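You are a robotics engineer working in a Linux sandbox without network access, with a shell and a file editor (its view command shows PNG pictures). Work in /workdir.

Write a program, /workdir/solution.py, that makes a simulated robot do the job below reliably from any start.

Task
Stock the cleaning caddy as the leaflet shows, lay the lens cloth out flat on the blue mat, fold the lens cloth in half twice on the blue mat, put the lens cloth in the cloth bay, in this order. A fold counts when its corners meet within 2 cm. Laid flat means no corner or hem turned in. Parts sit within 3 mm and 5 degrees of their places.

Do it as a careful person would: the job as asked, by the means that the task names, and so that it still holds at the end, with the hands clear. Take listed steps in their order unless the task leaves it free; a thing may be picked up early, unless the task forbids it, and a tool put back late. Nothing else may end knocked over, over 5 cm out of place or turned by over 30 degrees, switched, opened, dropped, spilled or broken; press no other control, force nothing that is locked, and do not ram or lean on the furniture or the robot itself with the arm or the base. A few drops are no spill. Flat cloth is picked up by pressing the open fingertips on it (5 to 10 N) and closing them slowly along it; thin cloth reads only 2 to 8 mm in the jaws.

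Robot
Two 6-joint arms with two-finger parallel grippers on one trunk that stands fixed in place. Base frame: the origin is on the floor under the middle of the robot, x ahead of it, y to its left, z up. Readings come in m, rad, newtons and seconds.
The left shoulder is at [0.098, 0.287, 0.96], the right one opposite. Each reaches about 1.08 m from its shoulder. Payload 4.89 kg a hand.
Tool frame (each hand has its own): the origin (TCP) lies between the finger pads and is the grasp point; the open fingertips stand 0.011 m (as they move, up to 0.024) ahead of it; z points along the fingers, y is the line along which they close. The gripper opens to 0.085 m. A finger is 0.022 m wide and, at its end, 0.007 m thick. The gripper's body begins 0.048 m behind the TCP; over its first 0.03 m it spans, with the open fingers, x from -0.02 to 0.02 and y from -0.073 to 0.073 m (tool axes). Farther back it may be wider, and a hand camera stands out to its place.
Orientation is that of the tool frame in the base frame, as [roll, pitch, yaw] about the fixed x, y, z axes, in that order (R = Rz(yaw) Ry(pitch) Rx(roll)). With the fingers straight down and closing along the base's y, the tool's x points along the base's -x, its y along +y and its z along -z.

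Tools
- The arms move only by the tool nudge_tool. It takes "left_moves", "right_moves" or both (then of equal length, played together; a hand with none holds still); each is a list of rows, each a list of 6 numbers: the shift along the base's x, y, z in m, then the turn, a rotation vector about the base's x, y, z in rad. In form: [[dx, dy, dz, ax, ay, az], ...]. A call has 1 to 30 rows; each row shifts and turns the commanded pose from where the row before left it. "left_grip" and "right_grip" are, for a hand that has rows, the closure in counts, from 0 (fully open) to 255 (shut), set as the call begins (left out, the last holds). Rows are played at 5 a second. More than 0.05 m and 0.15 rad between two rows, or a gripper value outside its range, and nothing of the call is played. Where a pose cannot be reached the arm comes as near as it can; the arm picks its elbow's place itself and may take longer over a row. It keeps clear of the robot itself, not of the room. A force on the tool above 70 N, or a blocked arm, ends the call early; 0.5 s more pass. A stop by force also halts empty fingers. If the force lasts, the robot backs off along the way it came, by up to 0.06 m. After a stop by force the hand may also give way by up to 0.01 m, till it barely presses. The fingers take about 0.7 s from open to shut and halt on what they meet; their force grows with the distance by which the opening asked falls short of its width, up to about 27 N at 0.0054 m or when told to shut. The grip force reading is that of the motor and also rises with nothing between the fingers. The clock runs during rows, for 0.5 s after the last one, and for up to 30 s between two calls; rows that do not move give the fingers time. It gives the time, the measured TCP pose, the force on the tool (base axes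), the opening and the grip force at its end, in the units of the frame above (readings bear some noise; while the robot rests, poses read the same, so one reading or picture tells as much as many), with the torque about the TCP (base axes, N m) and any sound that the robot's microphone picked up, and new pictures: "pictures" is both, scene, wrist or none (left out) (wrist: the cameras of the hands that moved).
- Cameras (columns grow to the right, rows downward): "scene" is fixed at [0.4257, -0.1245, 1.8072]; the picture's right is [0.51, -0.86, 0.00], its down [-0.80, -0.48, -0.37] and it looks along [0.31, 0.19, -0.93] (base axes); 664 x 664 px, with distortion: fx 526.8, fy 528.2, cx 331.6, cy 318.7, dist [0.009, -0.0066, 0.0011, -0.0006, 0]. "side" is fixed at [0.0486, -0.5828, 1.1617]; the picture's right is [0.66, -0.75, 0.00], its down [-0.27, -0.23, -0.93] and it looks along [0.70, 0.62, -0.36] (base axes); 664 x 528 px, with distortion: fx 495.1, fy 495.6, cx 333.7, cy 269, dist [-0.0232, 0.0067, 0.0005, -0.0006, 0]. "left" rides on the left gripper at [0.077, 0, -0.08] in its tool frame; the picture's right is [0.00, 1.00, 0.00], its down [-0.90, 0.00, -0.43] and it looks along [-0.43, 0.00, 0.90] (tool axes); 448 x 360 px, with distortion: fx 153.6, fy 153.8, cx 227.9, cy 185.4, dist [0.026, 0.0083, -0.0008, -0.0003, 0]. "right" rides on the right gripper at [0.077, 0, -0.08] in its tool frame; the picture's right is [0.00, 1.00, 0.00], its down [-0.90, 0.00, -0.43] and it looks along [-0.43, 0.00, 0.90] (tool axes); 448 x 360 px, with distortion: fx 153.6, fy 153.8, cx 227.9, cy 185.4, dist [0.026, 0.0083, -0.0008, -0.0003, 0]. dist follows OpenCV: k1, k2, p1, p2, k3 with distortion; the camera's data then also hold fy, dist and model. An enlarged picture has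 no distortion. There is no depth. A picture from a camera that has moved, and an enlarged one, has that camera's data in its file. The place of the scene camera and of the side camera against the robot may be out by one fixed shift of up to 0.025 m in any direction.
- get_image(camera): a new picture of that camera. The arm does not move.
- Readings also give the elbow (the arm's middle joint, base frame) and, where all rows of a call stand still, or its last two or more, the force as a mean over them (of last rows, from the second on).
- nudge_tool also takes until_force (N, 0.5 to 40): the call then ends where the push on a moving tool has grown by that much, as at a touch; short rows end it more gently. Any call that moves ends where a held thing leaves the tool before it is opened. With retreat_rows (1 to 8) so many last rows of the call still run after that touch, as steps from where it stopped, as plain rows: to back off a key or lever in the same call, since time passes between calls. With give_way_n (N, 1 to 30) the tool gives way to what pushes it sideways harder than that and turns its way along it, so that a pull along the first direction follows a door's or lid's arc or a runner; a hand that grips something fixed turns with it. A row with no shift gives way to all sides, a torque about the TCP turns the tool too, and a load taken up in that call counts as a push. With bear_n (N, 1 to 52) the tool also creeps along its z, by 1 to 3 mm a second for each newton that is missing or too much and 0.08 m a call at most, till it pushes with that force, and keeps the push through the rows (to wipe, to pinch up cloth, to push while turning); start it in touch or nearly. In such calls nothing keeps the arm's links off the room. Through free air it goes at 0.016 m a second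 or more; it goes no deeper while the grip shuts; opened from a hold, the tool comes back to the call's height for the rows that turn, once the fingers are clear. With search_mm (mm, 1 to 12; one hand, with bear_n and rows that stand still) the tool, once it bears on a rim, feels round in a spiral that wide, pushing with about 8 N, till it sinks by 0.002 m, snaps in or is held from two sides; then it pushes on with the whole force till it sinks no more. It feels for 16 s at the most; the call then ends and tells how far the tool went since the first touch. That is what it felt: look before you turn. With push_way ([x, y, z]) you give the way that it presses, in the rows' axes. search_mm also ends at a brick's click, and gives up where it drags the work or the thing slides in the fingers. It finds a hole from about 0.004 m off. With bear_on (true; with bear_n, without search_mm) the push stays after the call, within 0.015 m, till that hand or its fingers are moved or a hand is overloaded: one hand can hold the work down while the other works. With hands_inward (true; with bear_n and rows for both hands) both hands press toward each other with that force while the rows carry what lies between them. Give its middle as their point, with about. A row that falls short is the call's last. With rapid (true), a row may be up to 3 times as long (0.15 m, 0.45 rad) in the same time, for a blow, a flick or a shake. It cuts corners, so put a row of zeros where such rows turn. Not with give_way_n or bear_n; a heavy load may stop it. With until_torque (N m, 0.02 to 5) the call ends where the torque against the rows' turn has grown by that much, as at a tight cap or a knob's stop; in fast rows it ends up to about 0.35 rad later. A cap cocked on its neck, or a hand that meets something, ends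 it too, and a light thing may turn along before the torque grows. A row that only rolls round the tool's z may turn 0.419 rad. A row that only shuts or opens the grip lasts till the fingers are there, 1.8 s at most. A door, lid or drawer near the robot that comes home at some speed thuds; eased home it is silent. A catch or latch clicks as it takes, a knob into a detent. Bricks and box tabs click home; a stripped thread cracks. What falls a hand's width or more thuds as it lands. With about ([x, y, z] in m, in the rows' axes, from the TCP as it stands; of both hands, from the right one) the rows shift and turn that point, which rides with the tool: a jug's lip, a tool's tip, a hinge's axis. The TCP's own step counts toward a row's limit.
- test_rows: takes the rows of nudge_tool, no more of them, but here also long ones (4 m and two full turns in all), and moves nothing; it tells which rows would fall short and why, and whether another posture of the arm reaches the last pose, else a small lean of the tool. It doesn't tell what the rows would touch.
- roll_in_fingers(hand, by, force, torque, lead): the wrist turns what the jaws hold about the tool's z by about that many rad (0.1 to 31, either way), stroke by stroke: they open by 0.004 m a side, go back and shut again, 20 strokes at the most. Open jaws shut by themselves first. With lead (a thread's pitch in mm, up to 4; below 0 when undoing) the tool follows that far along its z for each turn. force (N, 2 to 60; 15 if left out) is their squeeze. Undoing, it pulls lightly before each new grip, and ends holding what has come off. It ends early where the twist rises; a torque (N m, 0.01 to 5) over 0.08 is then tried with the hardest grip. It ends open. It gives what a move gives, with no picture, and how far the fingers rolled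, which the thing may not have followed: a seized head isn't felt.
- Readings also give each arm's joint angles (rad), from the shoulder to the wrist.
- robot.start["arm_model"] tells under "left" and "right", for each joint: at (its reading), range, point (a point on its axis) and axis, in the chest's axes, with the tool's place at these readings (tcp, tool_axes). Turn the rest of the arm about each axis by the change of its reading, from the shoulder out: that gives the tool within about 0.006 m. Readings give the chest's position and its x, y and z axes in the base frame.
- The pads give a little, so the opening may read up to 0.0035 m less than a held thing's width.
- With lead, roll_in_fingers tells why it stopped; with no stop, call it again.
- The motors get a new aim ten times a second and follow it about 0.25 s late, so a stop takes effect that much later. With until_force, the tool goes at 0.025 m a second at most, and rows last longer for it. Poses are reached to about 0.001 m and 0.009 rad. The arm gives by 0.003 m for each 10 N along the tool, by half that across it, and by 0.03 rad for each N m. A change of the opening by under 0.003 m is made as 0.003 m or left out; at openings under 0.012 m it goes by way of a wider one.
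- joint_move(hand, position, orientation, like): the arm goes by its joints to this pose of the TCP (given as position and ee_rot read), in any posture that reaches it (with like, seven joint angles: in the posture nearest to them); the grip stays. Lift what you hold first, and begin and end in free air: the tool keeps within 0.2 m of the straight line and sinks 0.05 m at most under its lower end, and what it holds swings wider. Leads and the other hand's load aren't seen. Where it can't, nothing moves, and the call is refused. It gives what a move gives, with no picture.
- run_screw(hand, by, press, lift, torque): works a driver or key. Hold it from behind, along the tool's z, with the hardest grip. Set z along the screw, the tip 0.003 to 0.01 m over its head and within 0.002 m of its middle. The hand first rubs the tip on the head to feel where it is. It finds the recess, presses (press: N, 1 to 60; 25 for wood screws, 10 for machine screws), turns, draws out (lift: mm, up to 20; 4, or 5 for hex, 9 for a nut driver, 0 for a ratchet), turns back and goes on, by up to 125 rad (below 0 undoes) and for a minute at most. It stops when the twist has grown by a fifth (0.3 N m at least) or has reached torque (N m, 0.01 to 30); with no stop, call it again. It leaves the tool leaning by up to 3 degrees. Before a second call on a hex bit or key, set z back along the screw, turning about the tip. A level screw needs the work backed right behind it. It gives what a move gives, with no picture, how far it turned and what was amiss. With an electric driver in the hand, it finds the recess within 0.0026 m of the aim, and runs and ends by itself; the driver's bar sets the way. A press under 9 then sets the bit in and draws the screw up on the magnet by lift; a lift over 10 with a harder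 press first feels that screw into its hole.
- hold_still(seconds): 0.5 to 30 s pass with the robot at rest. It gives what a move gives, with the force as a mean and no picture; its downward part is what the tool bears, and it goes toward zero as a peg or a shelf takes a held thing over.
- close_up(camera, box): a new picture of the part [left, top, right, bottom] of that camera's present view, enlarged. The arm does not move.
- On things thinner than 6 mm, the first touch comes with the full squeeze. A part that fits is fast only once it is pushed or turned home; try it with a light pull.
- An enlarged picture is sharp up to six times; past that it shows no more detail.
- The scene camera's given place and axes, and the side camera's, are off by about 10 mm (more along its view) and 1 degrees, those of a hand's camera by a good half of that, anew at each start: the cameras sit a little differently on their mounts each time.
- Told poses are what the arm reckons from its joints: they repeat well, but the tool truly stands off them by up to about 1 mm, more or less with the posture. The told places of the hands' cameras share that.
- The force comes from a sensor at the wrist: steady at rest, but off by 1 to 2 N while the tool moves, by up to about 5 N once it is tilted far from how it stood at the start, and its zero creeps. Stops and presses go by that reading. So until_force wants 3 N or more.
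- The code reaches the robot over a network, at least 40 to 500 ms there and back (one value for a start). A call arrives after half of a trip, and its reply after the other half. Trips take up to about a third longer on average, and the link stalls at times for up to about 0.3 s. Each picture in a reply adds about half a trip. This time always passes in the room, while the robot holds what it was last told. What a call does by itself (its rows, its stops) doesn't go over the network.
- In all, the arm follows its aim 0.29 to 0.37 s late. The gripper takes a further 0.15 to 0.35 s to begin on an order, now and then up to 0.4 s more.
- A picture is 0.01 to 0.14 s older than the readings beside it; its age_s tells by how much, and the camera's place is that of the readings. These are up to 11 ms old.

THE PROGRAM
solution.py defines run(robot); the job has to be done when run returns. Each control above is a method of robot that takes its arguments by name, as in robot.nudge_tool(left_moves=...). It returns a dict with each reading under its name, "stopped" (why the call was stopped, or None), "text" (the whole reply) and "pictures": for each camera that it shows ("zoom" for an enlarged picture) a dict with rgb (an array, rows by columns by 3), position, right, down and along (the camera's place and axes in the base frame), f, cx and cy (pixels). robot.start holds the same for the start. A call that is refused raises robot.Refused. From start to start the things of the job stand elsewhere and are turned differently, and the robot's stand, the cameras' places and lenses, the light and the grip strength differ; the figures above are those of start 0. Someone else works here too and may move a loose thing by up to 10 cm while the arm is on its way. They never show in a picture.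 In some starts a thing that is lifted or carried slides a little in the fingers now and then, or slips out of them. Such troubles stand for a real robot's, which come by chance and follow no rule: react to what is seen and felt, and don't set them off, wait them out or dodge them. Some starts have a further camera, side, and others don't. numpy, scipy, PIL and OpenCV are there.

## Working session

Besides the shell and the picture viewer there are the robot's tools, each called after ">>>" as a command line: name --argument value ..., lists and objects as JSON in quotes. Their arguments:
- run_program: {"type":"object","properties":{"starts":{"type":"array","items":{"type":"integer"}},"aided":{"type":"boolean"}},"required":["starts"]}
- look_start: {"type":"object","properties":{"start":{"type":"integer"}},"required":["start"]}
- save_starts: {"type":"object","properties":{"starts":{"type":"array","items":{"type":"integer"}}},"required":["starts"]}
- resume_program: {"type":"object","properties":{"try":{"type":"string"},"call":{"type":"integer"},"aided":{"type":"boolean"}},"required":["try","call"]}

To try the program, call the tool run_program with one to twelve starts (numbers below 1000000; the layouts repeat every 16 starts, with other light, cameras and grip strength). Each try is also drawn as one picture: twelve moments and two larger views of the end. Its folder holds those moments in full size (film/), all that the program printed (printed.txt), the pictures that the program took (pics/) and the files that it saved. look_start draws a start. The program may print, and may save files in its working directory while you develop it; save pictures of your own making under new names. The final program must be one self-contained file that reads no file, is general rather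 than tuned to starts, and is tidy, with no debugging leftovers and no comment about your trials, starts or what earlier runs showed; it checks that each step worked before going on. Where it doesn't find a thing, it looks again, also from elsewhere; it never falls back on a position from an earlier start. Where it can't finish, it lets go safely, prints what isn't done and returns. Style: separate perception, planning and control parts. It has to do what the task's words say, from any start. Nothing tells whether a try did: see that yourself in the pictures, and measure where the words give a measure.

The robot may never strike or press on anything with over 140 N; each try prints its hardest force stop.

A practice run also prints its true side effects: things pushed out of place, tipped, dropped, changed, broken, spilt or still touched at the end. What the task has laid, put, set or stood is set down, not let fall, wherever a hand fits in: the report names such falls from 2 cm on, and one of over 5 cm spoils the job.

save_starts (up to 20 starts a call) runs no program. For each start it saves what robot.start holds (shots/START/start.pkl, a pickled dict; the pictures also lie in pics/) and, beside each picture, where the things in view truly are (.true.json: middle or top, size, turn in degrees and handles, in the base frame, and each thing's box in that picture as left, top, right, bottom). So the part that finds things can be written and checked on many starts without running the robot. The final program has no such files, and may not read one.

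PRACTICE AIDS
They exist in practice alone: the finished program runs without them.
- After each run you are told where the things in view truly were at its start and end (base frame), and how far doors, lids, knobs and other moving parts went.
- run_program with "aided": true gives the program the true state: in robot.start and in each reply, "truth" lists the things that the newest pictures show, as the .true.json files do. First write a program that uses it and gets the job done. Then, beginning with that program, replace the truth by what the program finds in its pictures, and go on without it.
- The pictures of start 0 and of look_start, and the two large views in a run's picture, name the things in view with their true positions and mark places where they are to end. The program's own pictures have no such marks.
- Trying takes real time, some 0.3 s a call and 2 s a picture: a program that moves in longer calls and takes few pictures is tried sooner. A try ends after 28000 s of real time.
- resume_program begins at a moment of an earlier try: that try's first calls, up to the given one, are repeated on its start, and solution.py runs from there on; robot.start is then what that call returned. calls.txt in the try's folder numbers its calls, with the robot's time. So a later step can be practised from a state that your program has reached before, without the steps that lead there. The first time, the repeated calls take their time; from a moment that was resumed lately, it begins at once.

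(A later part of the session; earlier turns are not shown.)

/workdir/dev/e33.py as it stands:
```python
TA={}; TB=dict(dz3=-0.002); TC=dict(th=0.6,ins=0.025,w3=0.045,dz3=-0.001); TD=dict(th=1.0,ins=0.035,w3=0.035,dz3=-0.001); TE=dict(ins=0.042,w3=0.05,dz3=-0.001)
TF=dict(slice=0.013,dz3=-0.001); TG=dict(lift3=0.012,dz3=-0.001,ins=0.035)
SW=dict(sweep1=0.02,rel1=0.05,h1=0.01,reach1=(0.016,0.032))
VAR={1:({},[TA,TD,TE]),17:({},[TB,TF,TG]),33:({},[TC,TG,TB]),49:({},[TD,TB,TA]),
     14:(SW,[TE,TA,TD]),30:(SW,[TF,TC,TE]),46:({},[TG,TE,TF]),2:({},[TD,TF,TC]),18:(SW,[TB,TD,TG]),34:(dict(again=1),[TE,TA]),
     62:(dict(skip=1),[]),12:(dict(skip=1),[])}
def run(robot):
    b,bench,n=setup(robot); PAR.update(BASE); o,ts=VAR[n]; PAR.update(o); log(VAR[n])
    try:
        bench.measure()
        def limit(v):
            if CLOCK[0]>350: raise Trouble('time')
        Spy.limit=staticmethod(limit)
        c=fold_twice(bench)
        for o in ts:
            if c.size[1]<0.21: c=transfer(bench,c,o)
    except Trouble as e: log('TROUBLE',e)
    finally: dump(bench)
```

View /workdir/v/a.png

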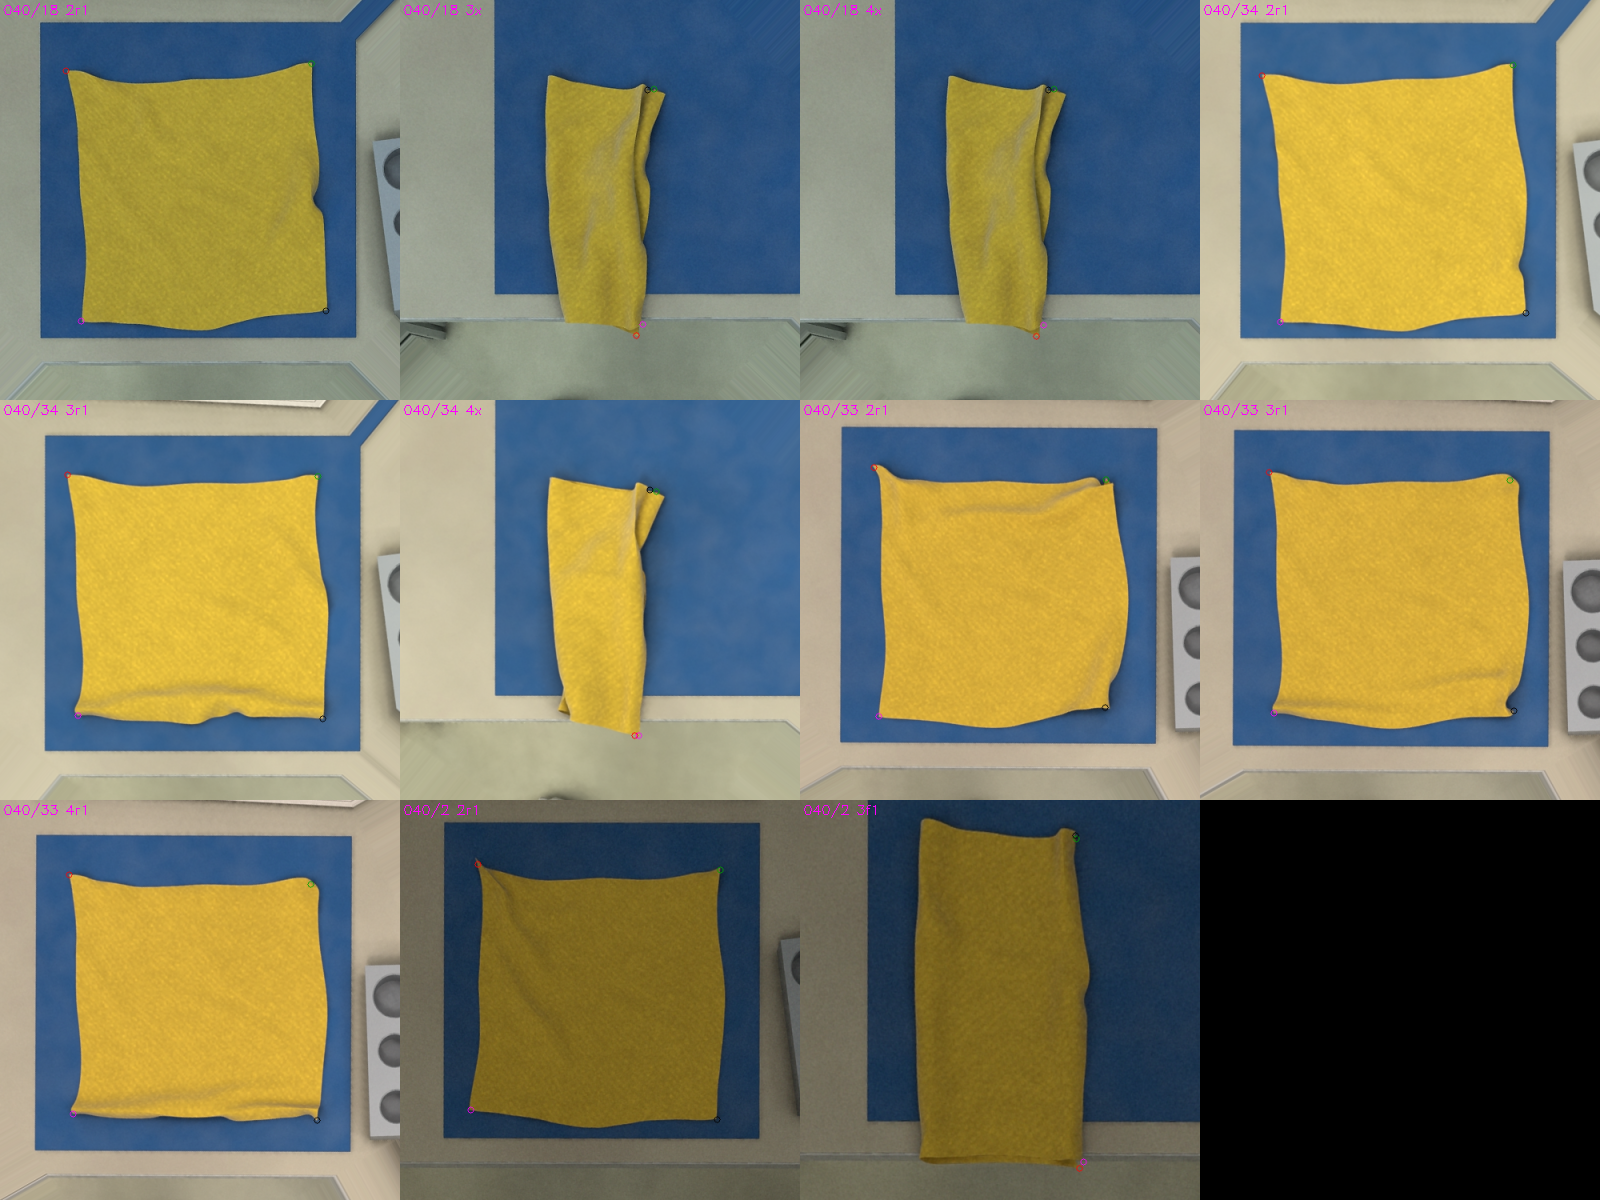

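```bash
cd /workdir && wc -l src/*.py dev/ck.py dev/e33.py dev/cb.py dev/dbg.py && cat src/u_cloth.py
```

```text
    15 src/a_head.py
    70 src/b_things.py
    68 src/c_geom.py
   207 src/d_view.py
    69 src/e_mat.py
   249 src/f_parts.py
    68 src/g_caddy.py
   191 src/h_cloth.py
   136 src/m_arm.py
   239 src/n_stock.py
   133 src/o_cloth.py
   111 src/s_control.py
   361 src/t_stock.py
   483 src/u_cloth.py
    25 dev/ck.py
    18 dev/e33.py
    48 dev/cb.py
    45 dev/dbg.py
  2536 total

# ---------------------------------------------------------------- the job: handling the cloth

def look_at_cloth(bench, layers=1):
    """The cloth as the scene camera shows it; if it does not, as a hand's camera does."""
    body, z = bench.body, bench.mat[3] + layers * CLOTH_THICKNESS
    for _ in range(2):
        rough = find_cloth(body.view("scene"), z)
        cloth = rough and find_cloth(body.view("scene", rough.middle, 0.27), z)
        if cloth:
            return cloth
    for hand in HANDS:
        cloth = None if holds(body, hand) else find_cloth(bench.look_down(hand, bench.point(-0.1, 0.3 * SIDE[hand])), z)
        if cloth and bench.on_bench(cloth.middle):
            return cloth
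    raise Trouble("the lens cloth was not found")


def survey_cloth(bench, layers=1):
    bench.body.park()
    cloth = look_at_cloth(bench, layers); shot(bench,cloth)
    return cloth


def sight_corners(bench, hand, point, radius):
    """The cloth's corners round a point, from two looks of a hand's camera."""
    body, views = bench.body, []
    point, height = at(point, bench.height + 0.01), 0.13 + 0.9 * radius
    for side in (1, -1):
        aside = side * SIDE[hand] * 0.25 * height * heading(arm_bearing(hand, point) + np.pi / 2)
        body.move({hand: [lookout(hand, point - aside, height)]}, {hand: 0.04}, rest=1)
        views.append(body.view(hand, point, radius))
    corners=find_corners(views, point[2]); cors(corners,views); return corners


def holds(body, hand):
    return 0.0007 < body.opening(hand) < 0.015


def both_hold(body):
    return all(holds(body, hand) for hand in HANDS)


def come_over(body, poses, opening, height=0.025):
    """Bring the open hands to a height over their poses; gives the reason if they did not get there."""
    if any(stretch(hand, pose) > 0.98 or norm(pose.lean) > 1.15 for hand, pose in poses.items()):
        return "out of reach"
    return (body.travel({hand: tips_at(hand, pose.tip + UP * 0.09, pose.yaw, pose.lean) for hand, pose in poses.items()},
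                        dict.fromkeys(poses, opening))
            or body.move({hand: [pose.raised(height)] for hand, pose in poses.items()}, rest=1))


def pinch(body, poses, opening):
    """Press the open fingertips on the cloth and close them along it."""
    body.move({hand: [pose.raised(0.004 - tip_setback(opening))] for hand, pose in poses.items()},
              dict.fromkeys(poses, opening), step=0.02, until_force=10)
    body.stay(poses, 4, bear_n=7, push_way=DOWN)
    body.stay(poses, 2, dict.fromkeys(poses, 0.0), bear_n=7, push_way=DOWN)
    return lift_pinch(body, poses)


def lift_pinch(body, hands):
    """Raise the shut hands a little; unless each has cloth, they let go again."""
    body.shift(dict.fromkeys(hands, UP * 0.02), 2)
    plog(body,hands)
    if all(body.opening(hand) > 0.0012 for hand in hands):
        return True
    let_go(body, hands)
    return False


def pinch_span(body, cloth, span, opening):
    """Pinch the cloth with both hands, if it still lies where it was seen."""
    poses = {hand: on_fingertips(pose) for hand, pose in span.poses(level=True).items()}
    log('span',span.middle,'%.2f %.3f'%(span.angle,span.width),workable(poses),[p.lean[:2] for p in poses.values()])
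    return (workable(poses) and not come_over(body, poses, opening) and cloth.unmoved(body.view("left"), span.tip("left"))
            and pinch(body, poses, opening))


def pinch_tip(bench, hand, tip, inward, depth):
    """Pinch a tip of the cloth with the jaws across it, that far inside it."""
    corner = Corner(at(tip, bench.floor(tip) + CLOTH_THICKNESS), bearing(inward), np.pi / 2, 0.0, 1, np.zeros(3))
    poses = {hand: corner_grip(hand, corner, depth)}
    return corner if not come_over(bench.body, poses, 0.035, 0.035) and pinch(bench.body, poses, 0.035) else None


def take_corner(bench, hand, corner, deeper=0.0):
    """Close the jaws across a corner, a little lower each time, so that they catch the top layer alone."""
    body = bench.body
    depth, first, least = PAR['corner'][hand]
    pose = corner_grip(hand, corner, depth + deeper)
    if come_over(body, {hand: pose}, 0.04):
        return False
    room = 2 * pose.tip[2] - on_fingertips(pose).tip[2] - bench.floor(corner.point)
    for drop in np.arange(first, min(first + 0.008, room), 0.0012):
        body.move({hand: [pose.raised(-drop)]}, {hand: 0.04}, step=0.015, rest=1)
        body.jaws({hand: 0.02})
        body.jaws({hand: 0.0})
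        log('   squeeze',hand,'%.4f'%drop,body.tip(hand),body.opening(hand))
        if body.opening(hand) > least:
            return lift_pinch(body, [hand])
        body.jaws({hand: 0.04})
    body.move({hand: [pose.raised(0.01)]}, {hand: 0.03})
    return pinch(body, {hand: corner_grip(hand, corner, 0.024).raised(CLOTH_THICKNESS - room)}, 0.03)


def span_now(body):
    span = Span.between(*map(body.tip, HANDS))
    return replace(span, twists=np.array([body.pose(hand).yaw - span.angle for hand in HANDS]))


def follow(body, stops, step=0.03):
    """Take the cloth through some spans; tells whether both hands still have it."""
    poses = [span.poses() for span in spans_along(stops, step)]
    stopped = body.move({hand: [both[hand] for both in poses] for hand in HANDS}, step=1.2 * step)
    if stopped: log('follow',stopped[:60])
    return not stopped and both_hold(body)


def draw_taut(body, span, most):
    """Part the hands till the cloth pulls at them; gives the span a little short of that."""
    count = int(min(30, (most - span.width) / 0.003))
    if count > 0:
        body.shift({hand: span.outward(hand) * 0.0015 * count for hand in HANDS}, count, until_force=4)
    log('taut %.3f'%span_now(body).width,[body.opening(h) for h in HANDS]); cl('hang')
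    return replace(span, width=span_now(body).width - 0.005)


def hang(body, span, middle, angle):
    """Lift the pinched cloth till it hangs free and bring it over a place; gives the span there, or None."""
    now = span_now(body)
    span = replace(span, middle=now.middle, angle=now.angle, width=now.width + 0.003)
    lifted = replace(span, tilt=0.0).at_height(middle[2])
    top = replace(lifted, middle=middle, angle=angle)
    if not follow(body, [span, lifted, top]):
        return None
    body.stay(HANDS, 3)
    return top


def lower(body, span, height):
    """Bring the fingertips to a height over the span."""
    body.move({hand: [on_fingertips(pose).raised(height)] for hand, pose in span.poses().items()}, step=0.01, rest=1)


def lay_down(body, top, end, direction, length, height, drag=0.0):
    """From where the cloth hangs, draw it over the mat to the span's end place."""
    way = [replace(end.shifted(shift), tilt=share * end.tilt) for shift, share in trail(direction, length, height, drag)]
    if not both_hold(body) or not follow(body, [top, *way[:-1]]):
        return False
    lower(body, end, height)
    return True


def drop_hem(body, opening, sweep=np.zeros(3)):
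    """Open both hands, moving on by `sweep` so that the inner fingers do not push the hem back, and rise straight."""
    body.shift(dict.fromkeys(HANDS, sweep), 3, dict.fromkeys(HANDS, opening))
    body.shift(dict.fromkeys(HANDS, UP * 0.04), 3)


def let_go(body, hands, away=np.zeros(3), opening=0.035):
    body.stay(hands, 2, dict.fromkeys(hands, opening))
    poses = {hand: body.pose(hand) for hand in hands}
    body.move({hand: [pose.shifted(away * 0.015 - pose.axes[:, 2] * 0.03), tips_at(hand, pose.tip + UP * 0.09, pose.yaw, pose.lean)]
               for hand, pose in poses.items()}, step=0.025)


def trail_out(bench, hand):
    """Let the cloth hang from one hand and draw it out over the mat to the left, still holding it."""
    body, end = bench.body, bench.point(-0.07, 0.25 + 0.05 * SIDE[hand])
    body.park([other for other in HANDS if other != hand])
    now = body.pose(hand)
    yaw = -SIDE[hand] * np.pi / 2
    way = [tips_at(hand, end + shift, yaw, leaning(SIDE[hand] * LEFT, 0.8 * share)) for shift, share in trail(LEFT, 0.41, 0.02)]
    body.move({hand: [tips_at(hand, at(now.tip, way[0].tip[2]), now.yaw), way[0]]}, step=0.035, rest=4)
    body.move({hand: way[1:]}, step=0.03)


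def put_cloth_down(bench):
    """Lay whatever still hangs from the hands on the mat, and let go."""
    body = bench.body
    if both_hold(body):
        span = span_now(body)
        low = replace(span, middle=bench.point(-0.05, 0, 0.025), angle=np.pi / 2)
        follow(body, [span, span.shifted(UP * 0.05), replace(low, middle=at(low.middle, span.middle[2] + 0.05)), low])
    held = [hand for hand in HANDS if holds(body, hand)]
    if len(held) == 1:
        trail_out(bench, *held)
    if held:
        let_go(body, held)


# ---------------------------------------------------------------- the job: laying the cloth flat

def take_first_corner(bench, point, radius, rank):
    """The left hand takes the corner round a point that ranks highest; gives it, or None."""
    rough = max(sight_corners(bench, "left", point, radius), key=rank, default=None)
    close = rough and [corner for corner in sight_corners(bench, "left", rough.point, 0.05) if norm(corner.point - rough.point) < 0.015]
    if not close:
        return None
    corner = replace(rough, point=at(close[0].point, (close[0].point[2] + rough.point[2]) / 2), inward=close[0].inward)
    return corner if take_corner(bench, "left", corner) else None


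def turn_back(body, corner):
    """Draw the flap that the left hand holds back over its fold, which bares the next corner."""
    now = body.pose("left")
    start, way = at(now.tip, corner.point[2]), corner.unfolded
    body.move({"left": [tips_at("left", start + way * share + UP * height, now.yaw, leaning(way, lean))
                        for share, height, lean in ((0.4, 0.06, 0.35), (0.8, 0.04, 0.7), (1.15, 0.012, 0.9))]}, step=0.02)


def take_next_corner(bench, cloth, deeper):
    """The right hand takes the corner that the flap in the left hand has bared; gives it, or None."""
    held = bench.body.tip("left")

    def best(corners):
        corners = [corner for corner in corners if abs(norm(corner.point - held) - 0.22) < 0.035 and corner.notch >= 0.45]
        return max(corners, key=lambda corner: min(corner.notch, 1) - corner.angle - 10 * abs(norm(corner.point - held) - 0.22), default=None)

    cors([cloth.corner(index) for index in cloth.tips],None)
    rough = best(map(cloth.corner, cloth.tips))
    corner = rough and (best(sight_corners(bench, "right", rough.point, 0.07)) or best(sight_corners(bench, "right", rough.point, 0.1)))
    return corner if corner and take_corner(bench, "right", corner, deeper) else None


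def lay_by_corners(bench, corners):
    """Lift the cloth by the two corners in the hands, untwisting it, and lay it on the mat from the near edge on."""
    body, span = bench.body, span_now(bench.body)
    yaws = np.array([body.pose(hand).yaw + corner_turn(hand, corner) for hand, corner in zip(HANDS, corners)])
    top = Span(bench.point(-0.12, 0, CLOTH + 0.033), np.pi / 2, 0.255, yaws - np.pi / 2)
    if follow(body, [span, replace(span.shifted(UP * 0.08), width=min(span.width, top.width)), top]):
        top = draw_taut(body, top, 0.294)
        if lay_down(body, top, replace(top, middle=bench.point(0.128, 0, CLOTH_THICKNESS)), AHEAD, 0.29, 0.004):
            let_go(body, HANDS, AHEAD)


def open_by_flap(bench, cloth):
    """Open a heap that has a corner turned over on its top: by that corner and the one that it hides."""
    body = bench.body
    first = take_first_corner(bench, cloth.middle, 0.19, lambda corner: min(corner.notch, 1) + 50 * corner.point[2])
    if first and first.turned and norm(first.unfolded) < 0.2:
        turn_back(body, first)
        for deeper in (0.0, 0.005):
            second = holds(body, "left") and take_next_corner(bench, look_at_cloth(bench), deeper)
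            if second and both_hold(body):
                return lay_by_corners(bench, (first, second))
            body.park(["right"])


def far_tip(cloth, point):
    """The tip of the cloth that lies farthest from a point, and the way from it into the cloth."""
    index = norm(cloth.outline - point).argmax()
    return cloth.at(index), unit(unit(cloth.at(index - 15) - cloth.at(index)) + unit(cloth.at(index + 15) - cloth.at(index)))


def open_by_diagonal(bench, cloth):
    """Make a triangle of any heap. What hangs lowest from a hand is a corner; from a corner, it is the opposite one."""
    body = bench.body
    tip, inward = far_tip(cloth, bench.point(0.2, 0.0))
    for last in (False, True):
        if not pinch_tip(bench, "left", tip, inward, 0.024):
            return
        trail_out(bench, "left")
        cloth = look_at_cloth(bench); shot(bench,cloth)
        tip, inward = far_tip(cloth, body.tip("left"))
        log('tail',tip,norm(tip - body.tip("left")))
        if last or not holds(body, "left") or norm(tip - body.tip("left")) > 0.36:
            break
        let_go(body, ["left"], LEFT)
    if not holds(body, "left") or not pinch_tip(bench, "right", tip, inward, 0.024):
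        return
    span = span_now(body)
    end = replace(span, middle=bench.point(-0.03, 0, CLOTH_THICKNESS), angle=np.pi / 4, width=min(span.width + 0.01, 0.375))
    top = end.shifted(UP * 0.25 - end.ahead * 0.21)
    if follow(body, [span, span.shifted(UP * 0.1), top]) and lay_down(body, top, end, end.ahead, 0.19, 0.006):
        let_go(body, HANDS)


def open_triangle(bench, cloth):
    """Draw the upper layer's tip over the long side of the triangle."""
    body, (a, b) = bench.body, cloth.longest
    across = np.cross(UP, unit(b - a))
    across *= np.sign(((a + b) / 2 - cloth.middle) @ across)
    apex, inward = far_tip(cloth, (a + b) / 2 + across)
    if pinch_tip(bench, "right", apex, inward, 0.036):
        now, reach = body.pose("right"), (a - apex) @ across - 0.035
        start = at(now.tip, bench.mat[3])
        body.move({"right": [tips_at("right", start + across * reach * share + UP * (0.012 + reach * height), now.yaw)
                             for share, height in ((0.3, 0.5), (1.0, 0.75), (1.6, 0.5), (2.0, 0.0))]}, step=0.03)
        let_go(body, ["right"], across)


def lay_hem(body, top, middle, direction):
    """Lay out the cloth that hangs by a hem, so that the hem ends at a place."""
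    if lay_down(body, top, replace(top, middle=middle), direction, 0.266, PAR['ha']):
        drop_hem(body, 0.05, direction * PAR['sweepa'])


def lay_again(bench, cloth):
    """Take a cloth that lies nearly flat by one hem and lay it anew, from the far edge on."""
    body, span = bench.body, hem_span(cloth)
    top = pinch_span(body, cloth, span, 0.045) and hang(body, span, bench.point(0.15, 0, 0.3), np.pi / 2)
    if top:
        lay_hem(body, top, bench.point(-0.13, 0, CLOTH_THICKNESS), -AHEAD)


def on_mat(bench, cloth):
    return abs(local(cloth.outline, bench.mat)[:, :2]).max() < MAT / 2 + 0.002


def lay_flat(bench, fresh):
    """Lay the cloth flat on the mat; `fresh` if it has not been handled yet."""
    for _ in range(9):
        cloth = survey_cloth(bench)
        if cloth.flat and on_mat(bench, cloth) and not PAR.pop('again',0):
            return cloth
        if cloth.spread > 0.7:
            lay_again(bench, cloth)
        elif fresh:
            open_by_flap(bench, cloth)
        elif cloth.triangular:
            open_triangle(bench, cloth)
        else:
            open_by_diagonal(bench, cloth)
        fresh = False
        put_cloth_down(bench)
    raise Trouble("the lens cloth does not lie flat")


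# ---------------------------------------------------------------- the job: folding the cloth and putting it away

def sight_hem(bench, guess):
    """The ends of the hem that trails behind the hands, each from its hand's camera, as a span; `guess` is one."""
    ends = []
    for hand in HANDS:
        cloth = find_cloth(bench.body.view(hand, guess.tip(hand), 0.09), guess.middle[2])
        end = cloth and cloth.corner_near(guess.tip(hand), -guess.ahead, guess.outward(hand))
        ends.append(end if cloth and norm(end - guess.tip(hand)) < 0.06 else guess.tip(hand))
        T=own(); j=norm(T-ends[-1]).argmin(); log('   seen',hand,'ABCD'[j],'landed',np.round((T[j]-guess.tip(hand))*1000),'err',np.round((ends[-1]-T[j])*1000))
    return Span.between(*ends)


def fold_once(bench, cloth):
    """Hang the cloth by its near hem, lay its lower half on the mat and bring the hem back over it.

    That way the pinched hem is not turned over. The strip ends with its crease to the left and its near end a
    little over the bench's edge.
    """
    body, span = bench.body, Span.between(*cloth.ends(-AHEAD)).inset(0.012, 0.0115)
    start = bench.point(bench.edge + PAR['x1'], np.clip(-bench.mat[1], -0.1, 0.1) - 0.055, 2 * CLOTH_THICKNESS)
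    top = pinch_span(body, cloth, span, 0.045) and hang(body, span, start - LEFT * 0.02 + UP * 0.296, np.pi + bench.mat[2])
    if not top:
        return
    way = [replace(top, middle=start + top.ahead * ahead + UP * up)
           for ahead, up in ((-0.01, 0.266), (0, 0.236), (0.18, 0.0775), (0.15, 0.1))]
    if not follow(body, [top, *way], 0.025):
        return
    body.stay(HANDS, 1)
    hem = sight_hem(bench, replace(top, middle=start - top.ahead * 0.022 - UP * CLOTH_THICKNESS, width=top.width + 0.024))
    if (hem.middle - start) @ AHEAD > 0.004:
        top = top.shifted(at(bench.point(-0.04, -0.16) - top.middle, 0))
        if follow(body, [way[-1], top]):
            lay_hem(body, top, bench.point(-0.04, 0.125, CLOTH_THICKNESS), top.ahead)
        return
    end = hem.inset(0.012, PAR['reach1']).at_height(start[2])
    end = replace(end, twists=top.twists, width=top.width + np.clip(end.width - top.width, -0.005, 0.004)).shifted(AHEAD*PAR['dx1'])
    if follow(body, [way[-1], *arch(way[-1], end, ((0.4, 0.085), (0.86, 0.02+PAR['h1'])))], 0.025):
        lower(body, end, PAR['h1'])
        drop_hem(body, PAR['rel1'], -end.ahead * PAR['sweep1'])


def take_overhang(bench, cloth, span):
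    """Take both layers by their faces where they stand over the bench's edge, with a finger from below."""
    body, opening = bench.body, 0.04
    finger = opening / 2 * (span.ahead * np.cos(span.tilt) - UP * np.sin(span.tilt))
    level = span.shifted(finger + span.ahead * PAR['dx2'])
    under = level.shifted(-UP * 0.018)
    before = under.shifted(-span.ahead * 0.045).poses()
    if come_over(body, before, opening, 0.04) or not cloth.unmoved(body.view("left"), span.tip("left") + span.ahead * 0.07):
        return None
    if body.move({hand: [before[hand], under.poses()[hand], level.poses()[hand]] for hand in HANDS}, step=0.015, rest=1):
        return None
    log('   under',[body.force(h) for h in HANDS]); wpic(body,'right','f2o')
    body.jaws(dict.fromkeys(HANDS, opening / 2))
    body.jaws(dict.fromkeys(HANDS, 0.0))
    return level.shifted(UP * 0.02) if lift_pinch(body, HANDS) else None


def fold_again(bench, cloth):
    """Take the strip's near end and lay it over on the far end."""
    body, near, far = bench.body, cloth.ends(-AHEAD), cloth.ends(AHEAD)[::-1]
    x, y, _ = local(near, bench.mat).T
    overhang, aside = bench.edge - x, np.array(PAR['aside2'])
    T=own(); o=np.argsort(T[:,0]); log('   overhang',overhang,'near err',np.round((near[1]-T[o[:2]])*1000).tolist(),'far err',np.round((far[1]-T[o[2:]])*1000).tolist())
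    span = Span.between(*(bench.point(bench.edge, along, PAR['z2']) for along in y)).inset(aside, 0.0)
    span = overhang.min() > 0.003 and take_overhang(bench, cloth, replace(span, tilt=-PAR['th2']))
    if not span:
        return
    wpic(body,'right','f2R')
    end = Span.between(*far).at_height(bench.mat[3] + 4 * CLOTH_THICKNESS).inset(aside, -overhang - PAR['reach2'])
    width = span.width + np.clip(end.width - span.width, -0.004, 0.003)
    end = replace(end.shifted(end.outward("right") * (end.width - width) / 2), width=width, tilt=PAR['t2'])
    top=PAR['top2']
    if follow(body, [span, *arch(span, end, ((0.12, 0.06), (0.3, 0.85*top), (0.5, top), (0.7, 0.85*top), (0.93, 0.02+PAR['h2'])))], 0.025):
        lower(body, end, PAR['h2']); plog(body,HANDS)
        drop_hem(body, PAR['rel2'])


def fold_twice(bench):
    """Lay the cloth flat and fold it. A fold that did not get going is tried again; after a bad one it is laid flat anew."""
    for attempt in range(3):
        cloth = lay_flat(bench, attempt == 0 and not PAR.get('skip'))
        for _ in range(4):
            if cloth.flat:
                fold_once(bench, cloth)
            elif cloth.folded(1):
                fold_again(bench, cloth)
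            else:
                break
            put_cloth_down(bench)
            cloth = survey_cloth(bench, 2)
        if cloth.folded(2) and on_mat(bench, cloth):
            return cloth
    raise Trouble("the lens cloth is not folded twice")


def scoop_up(bench, cloth):
    """Take both ends of the last crease from the side and lift the folded cloth till it hangs; gives the span, or None."""
    body, opening = bench.body, PAR['w3']
    span = crease_scoop(cloth, bench.mat[3], opening)
    before = span.inset(PAR['slice'], -PAR['ins'] - 0.01).poses()
    if come_over(body, before, opening) or not cloth.unmoved(body.view("left"), span.tip("left")):
        return None
    body.move({hand: [before[hand], pose] for hand, pose in span.poses().items()}, step=0.01, rest=1)
    if PAR['lift3']: body.shift(dict.fromkeys(HANDS, UP*PAR['lift3']), 2)
    log('   in',[body.force(h) for h in HANDS]); wpic(body,'right','f3o')
    body.jaws(dict.fromkeys(HANDS, opening / 2))
    body.jaws(dict.fromkeys(HANDS, 0.0))
    plog(body,HANDS); wpic(body,'right','f3R')
    if not both_hold(body):
        let_go(body, HANDS, -AHEAD)
        return None
    span = replace(span_now(body), tilt=span.tilt)
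    top = replace(span, middle=at(span.middle + span.ahead * 0.11, bench.mat[3] + 0.2), tilt=0.0)
    way = [span, replace(span.shifted(span.ahead * 0.03 + UP * 0.06), tilt=span.tilt / 2), top]
    return top if follow(body, way, 0.025) else None


def lay_in_bay(bench, top):
    """Lower the hanging cloth's hems into the bay at the wells' side and lay it toward the far wall."""
    body, caddy = bench.body, bench.caddy
    way = unit(caddy.point(0, -1) - caddy.point(0, 0))
    floor = caddy.point(0, BAY_MIDDLE, CADDY_HEIGHT - BAY_FLOOR - CLOTH_THICKNESS)
    end = replace(top, middle=floor + way * PAR['end3'], angle=bearing(way) % (2 * np.pi) - np.pi / 2, tilt=-PAR['t3'])
    over = replace(end, middle=at(floor - way * 0.05, top.middle[2]), tilt=0.0)
    inside = replace(over, middle=at(over.middle, floor[2] + 0.16))
    if follow(body, [top, over, inside], 0.025) and lay_down(body, inside, end, way, 0.13, 0.014):
        log('bay',[body.force(h) for h in HANDS])
        let_go(body, HANDS, opening=0.028)


def in_bay(caddy, cloth):
    beyond = abs(local(cloth.outline, caddy.pose)[:, :2] - [0, BAY_MIDDLE]) - np.array(BAY) / 2
    log('beyond',beyond.max(0))
    return beyond.max() < 0.008


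def put_away(bench):
    """Draw the caddy beside the folded cloth, where both hands reach its bay, and lay the cloth in."""
    body = bench.body
    bench.look_for_caddy()
    move_caddy(body, bench, np.array([*bench.point(-0.045, -0.13)[:2], bench.mat[2] - np.pi / 2]), 0.02)
    for _ in range(3):
        cloth = survey_cloth(bench, 3)
        bench.look_for_caddy()
        if in_bay(bench.caddy, cloth):
            return
        top = cloth.folded(2) and caddy_gap(bench.caddy.pose, cloth.outline) > 0 and scoop_up(bench, cloth)
        if top:
            lay_in_bay(bench, top)
        put_cloth_down(bench)
    raise Trouble("the lens cloth is not in its bay")
```

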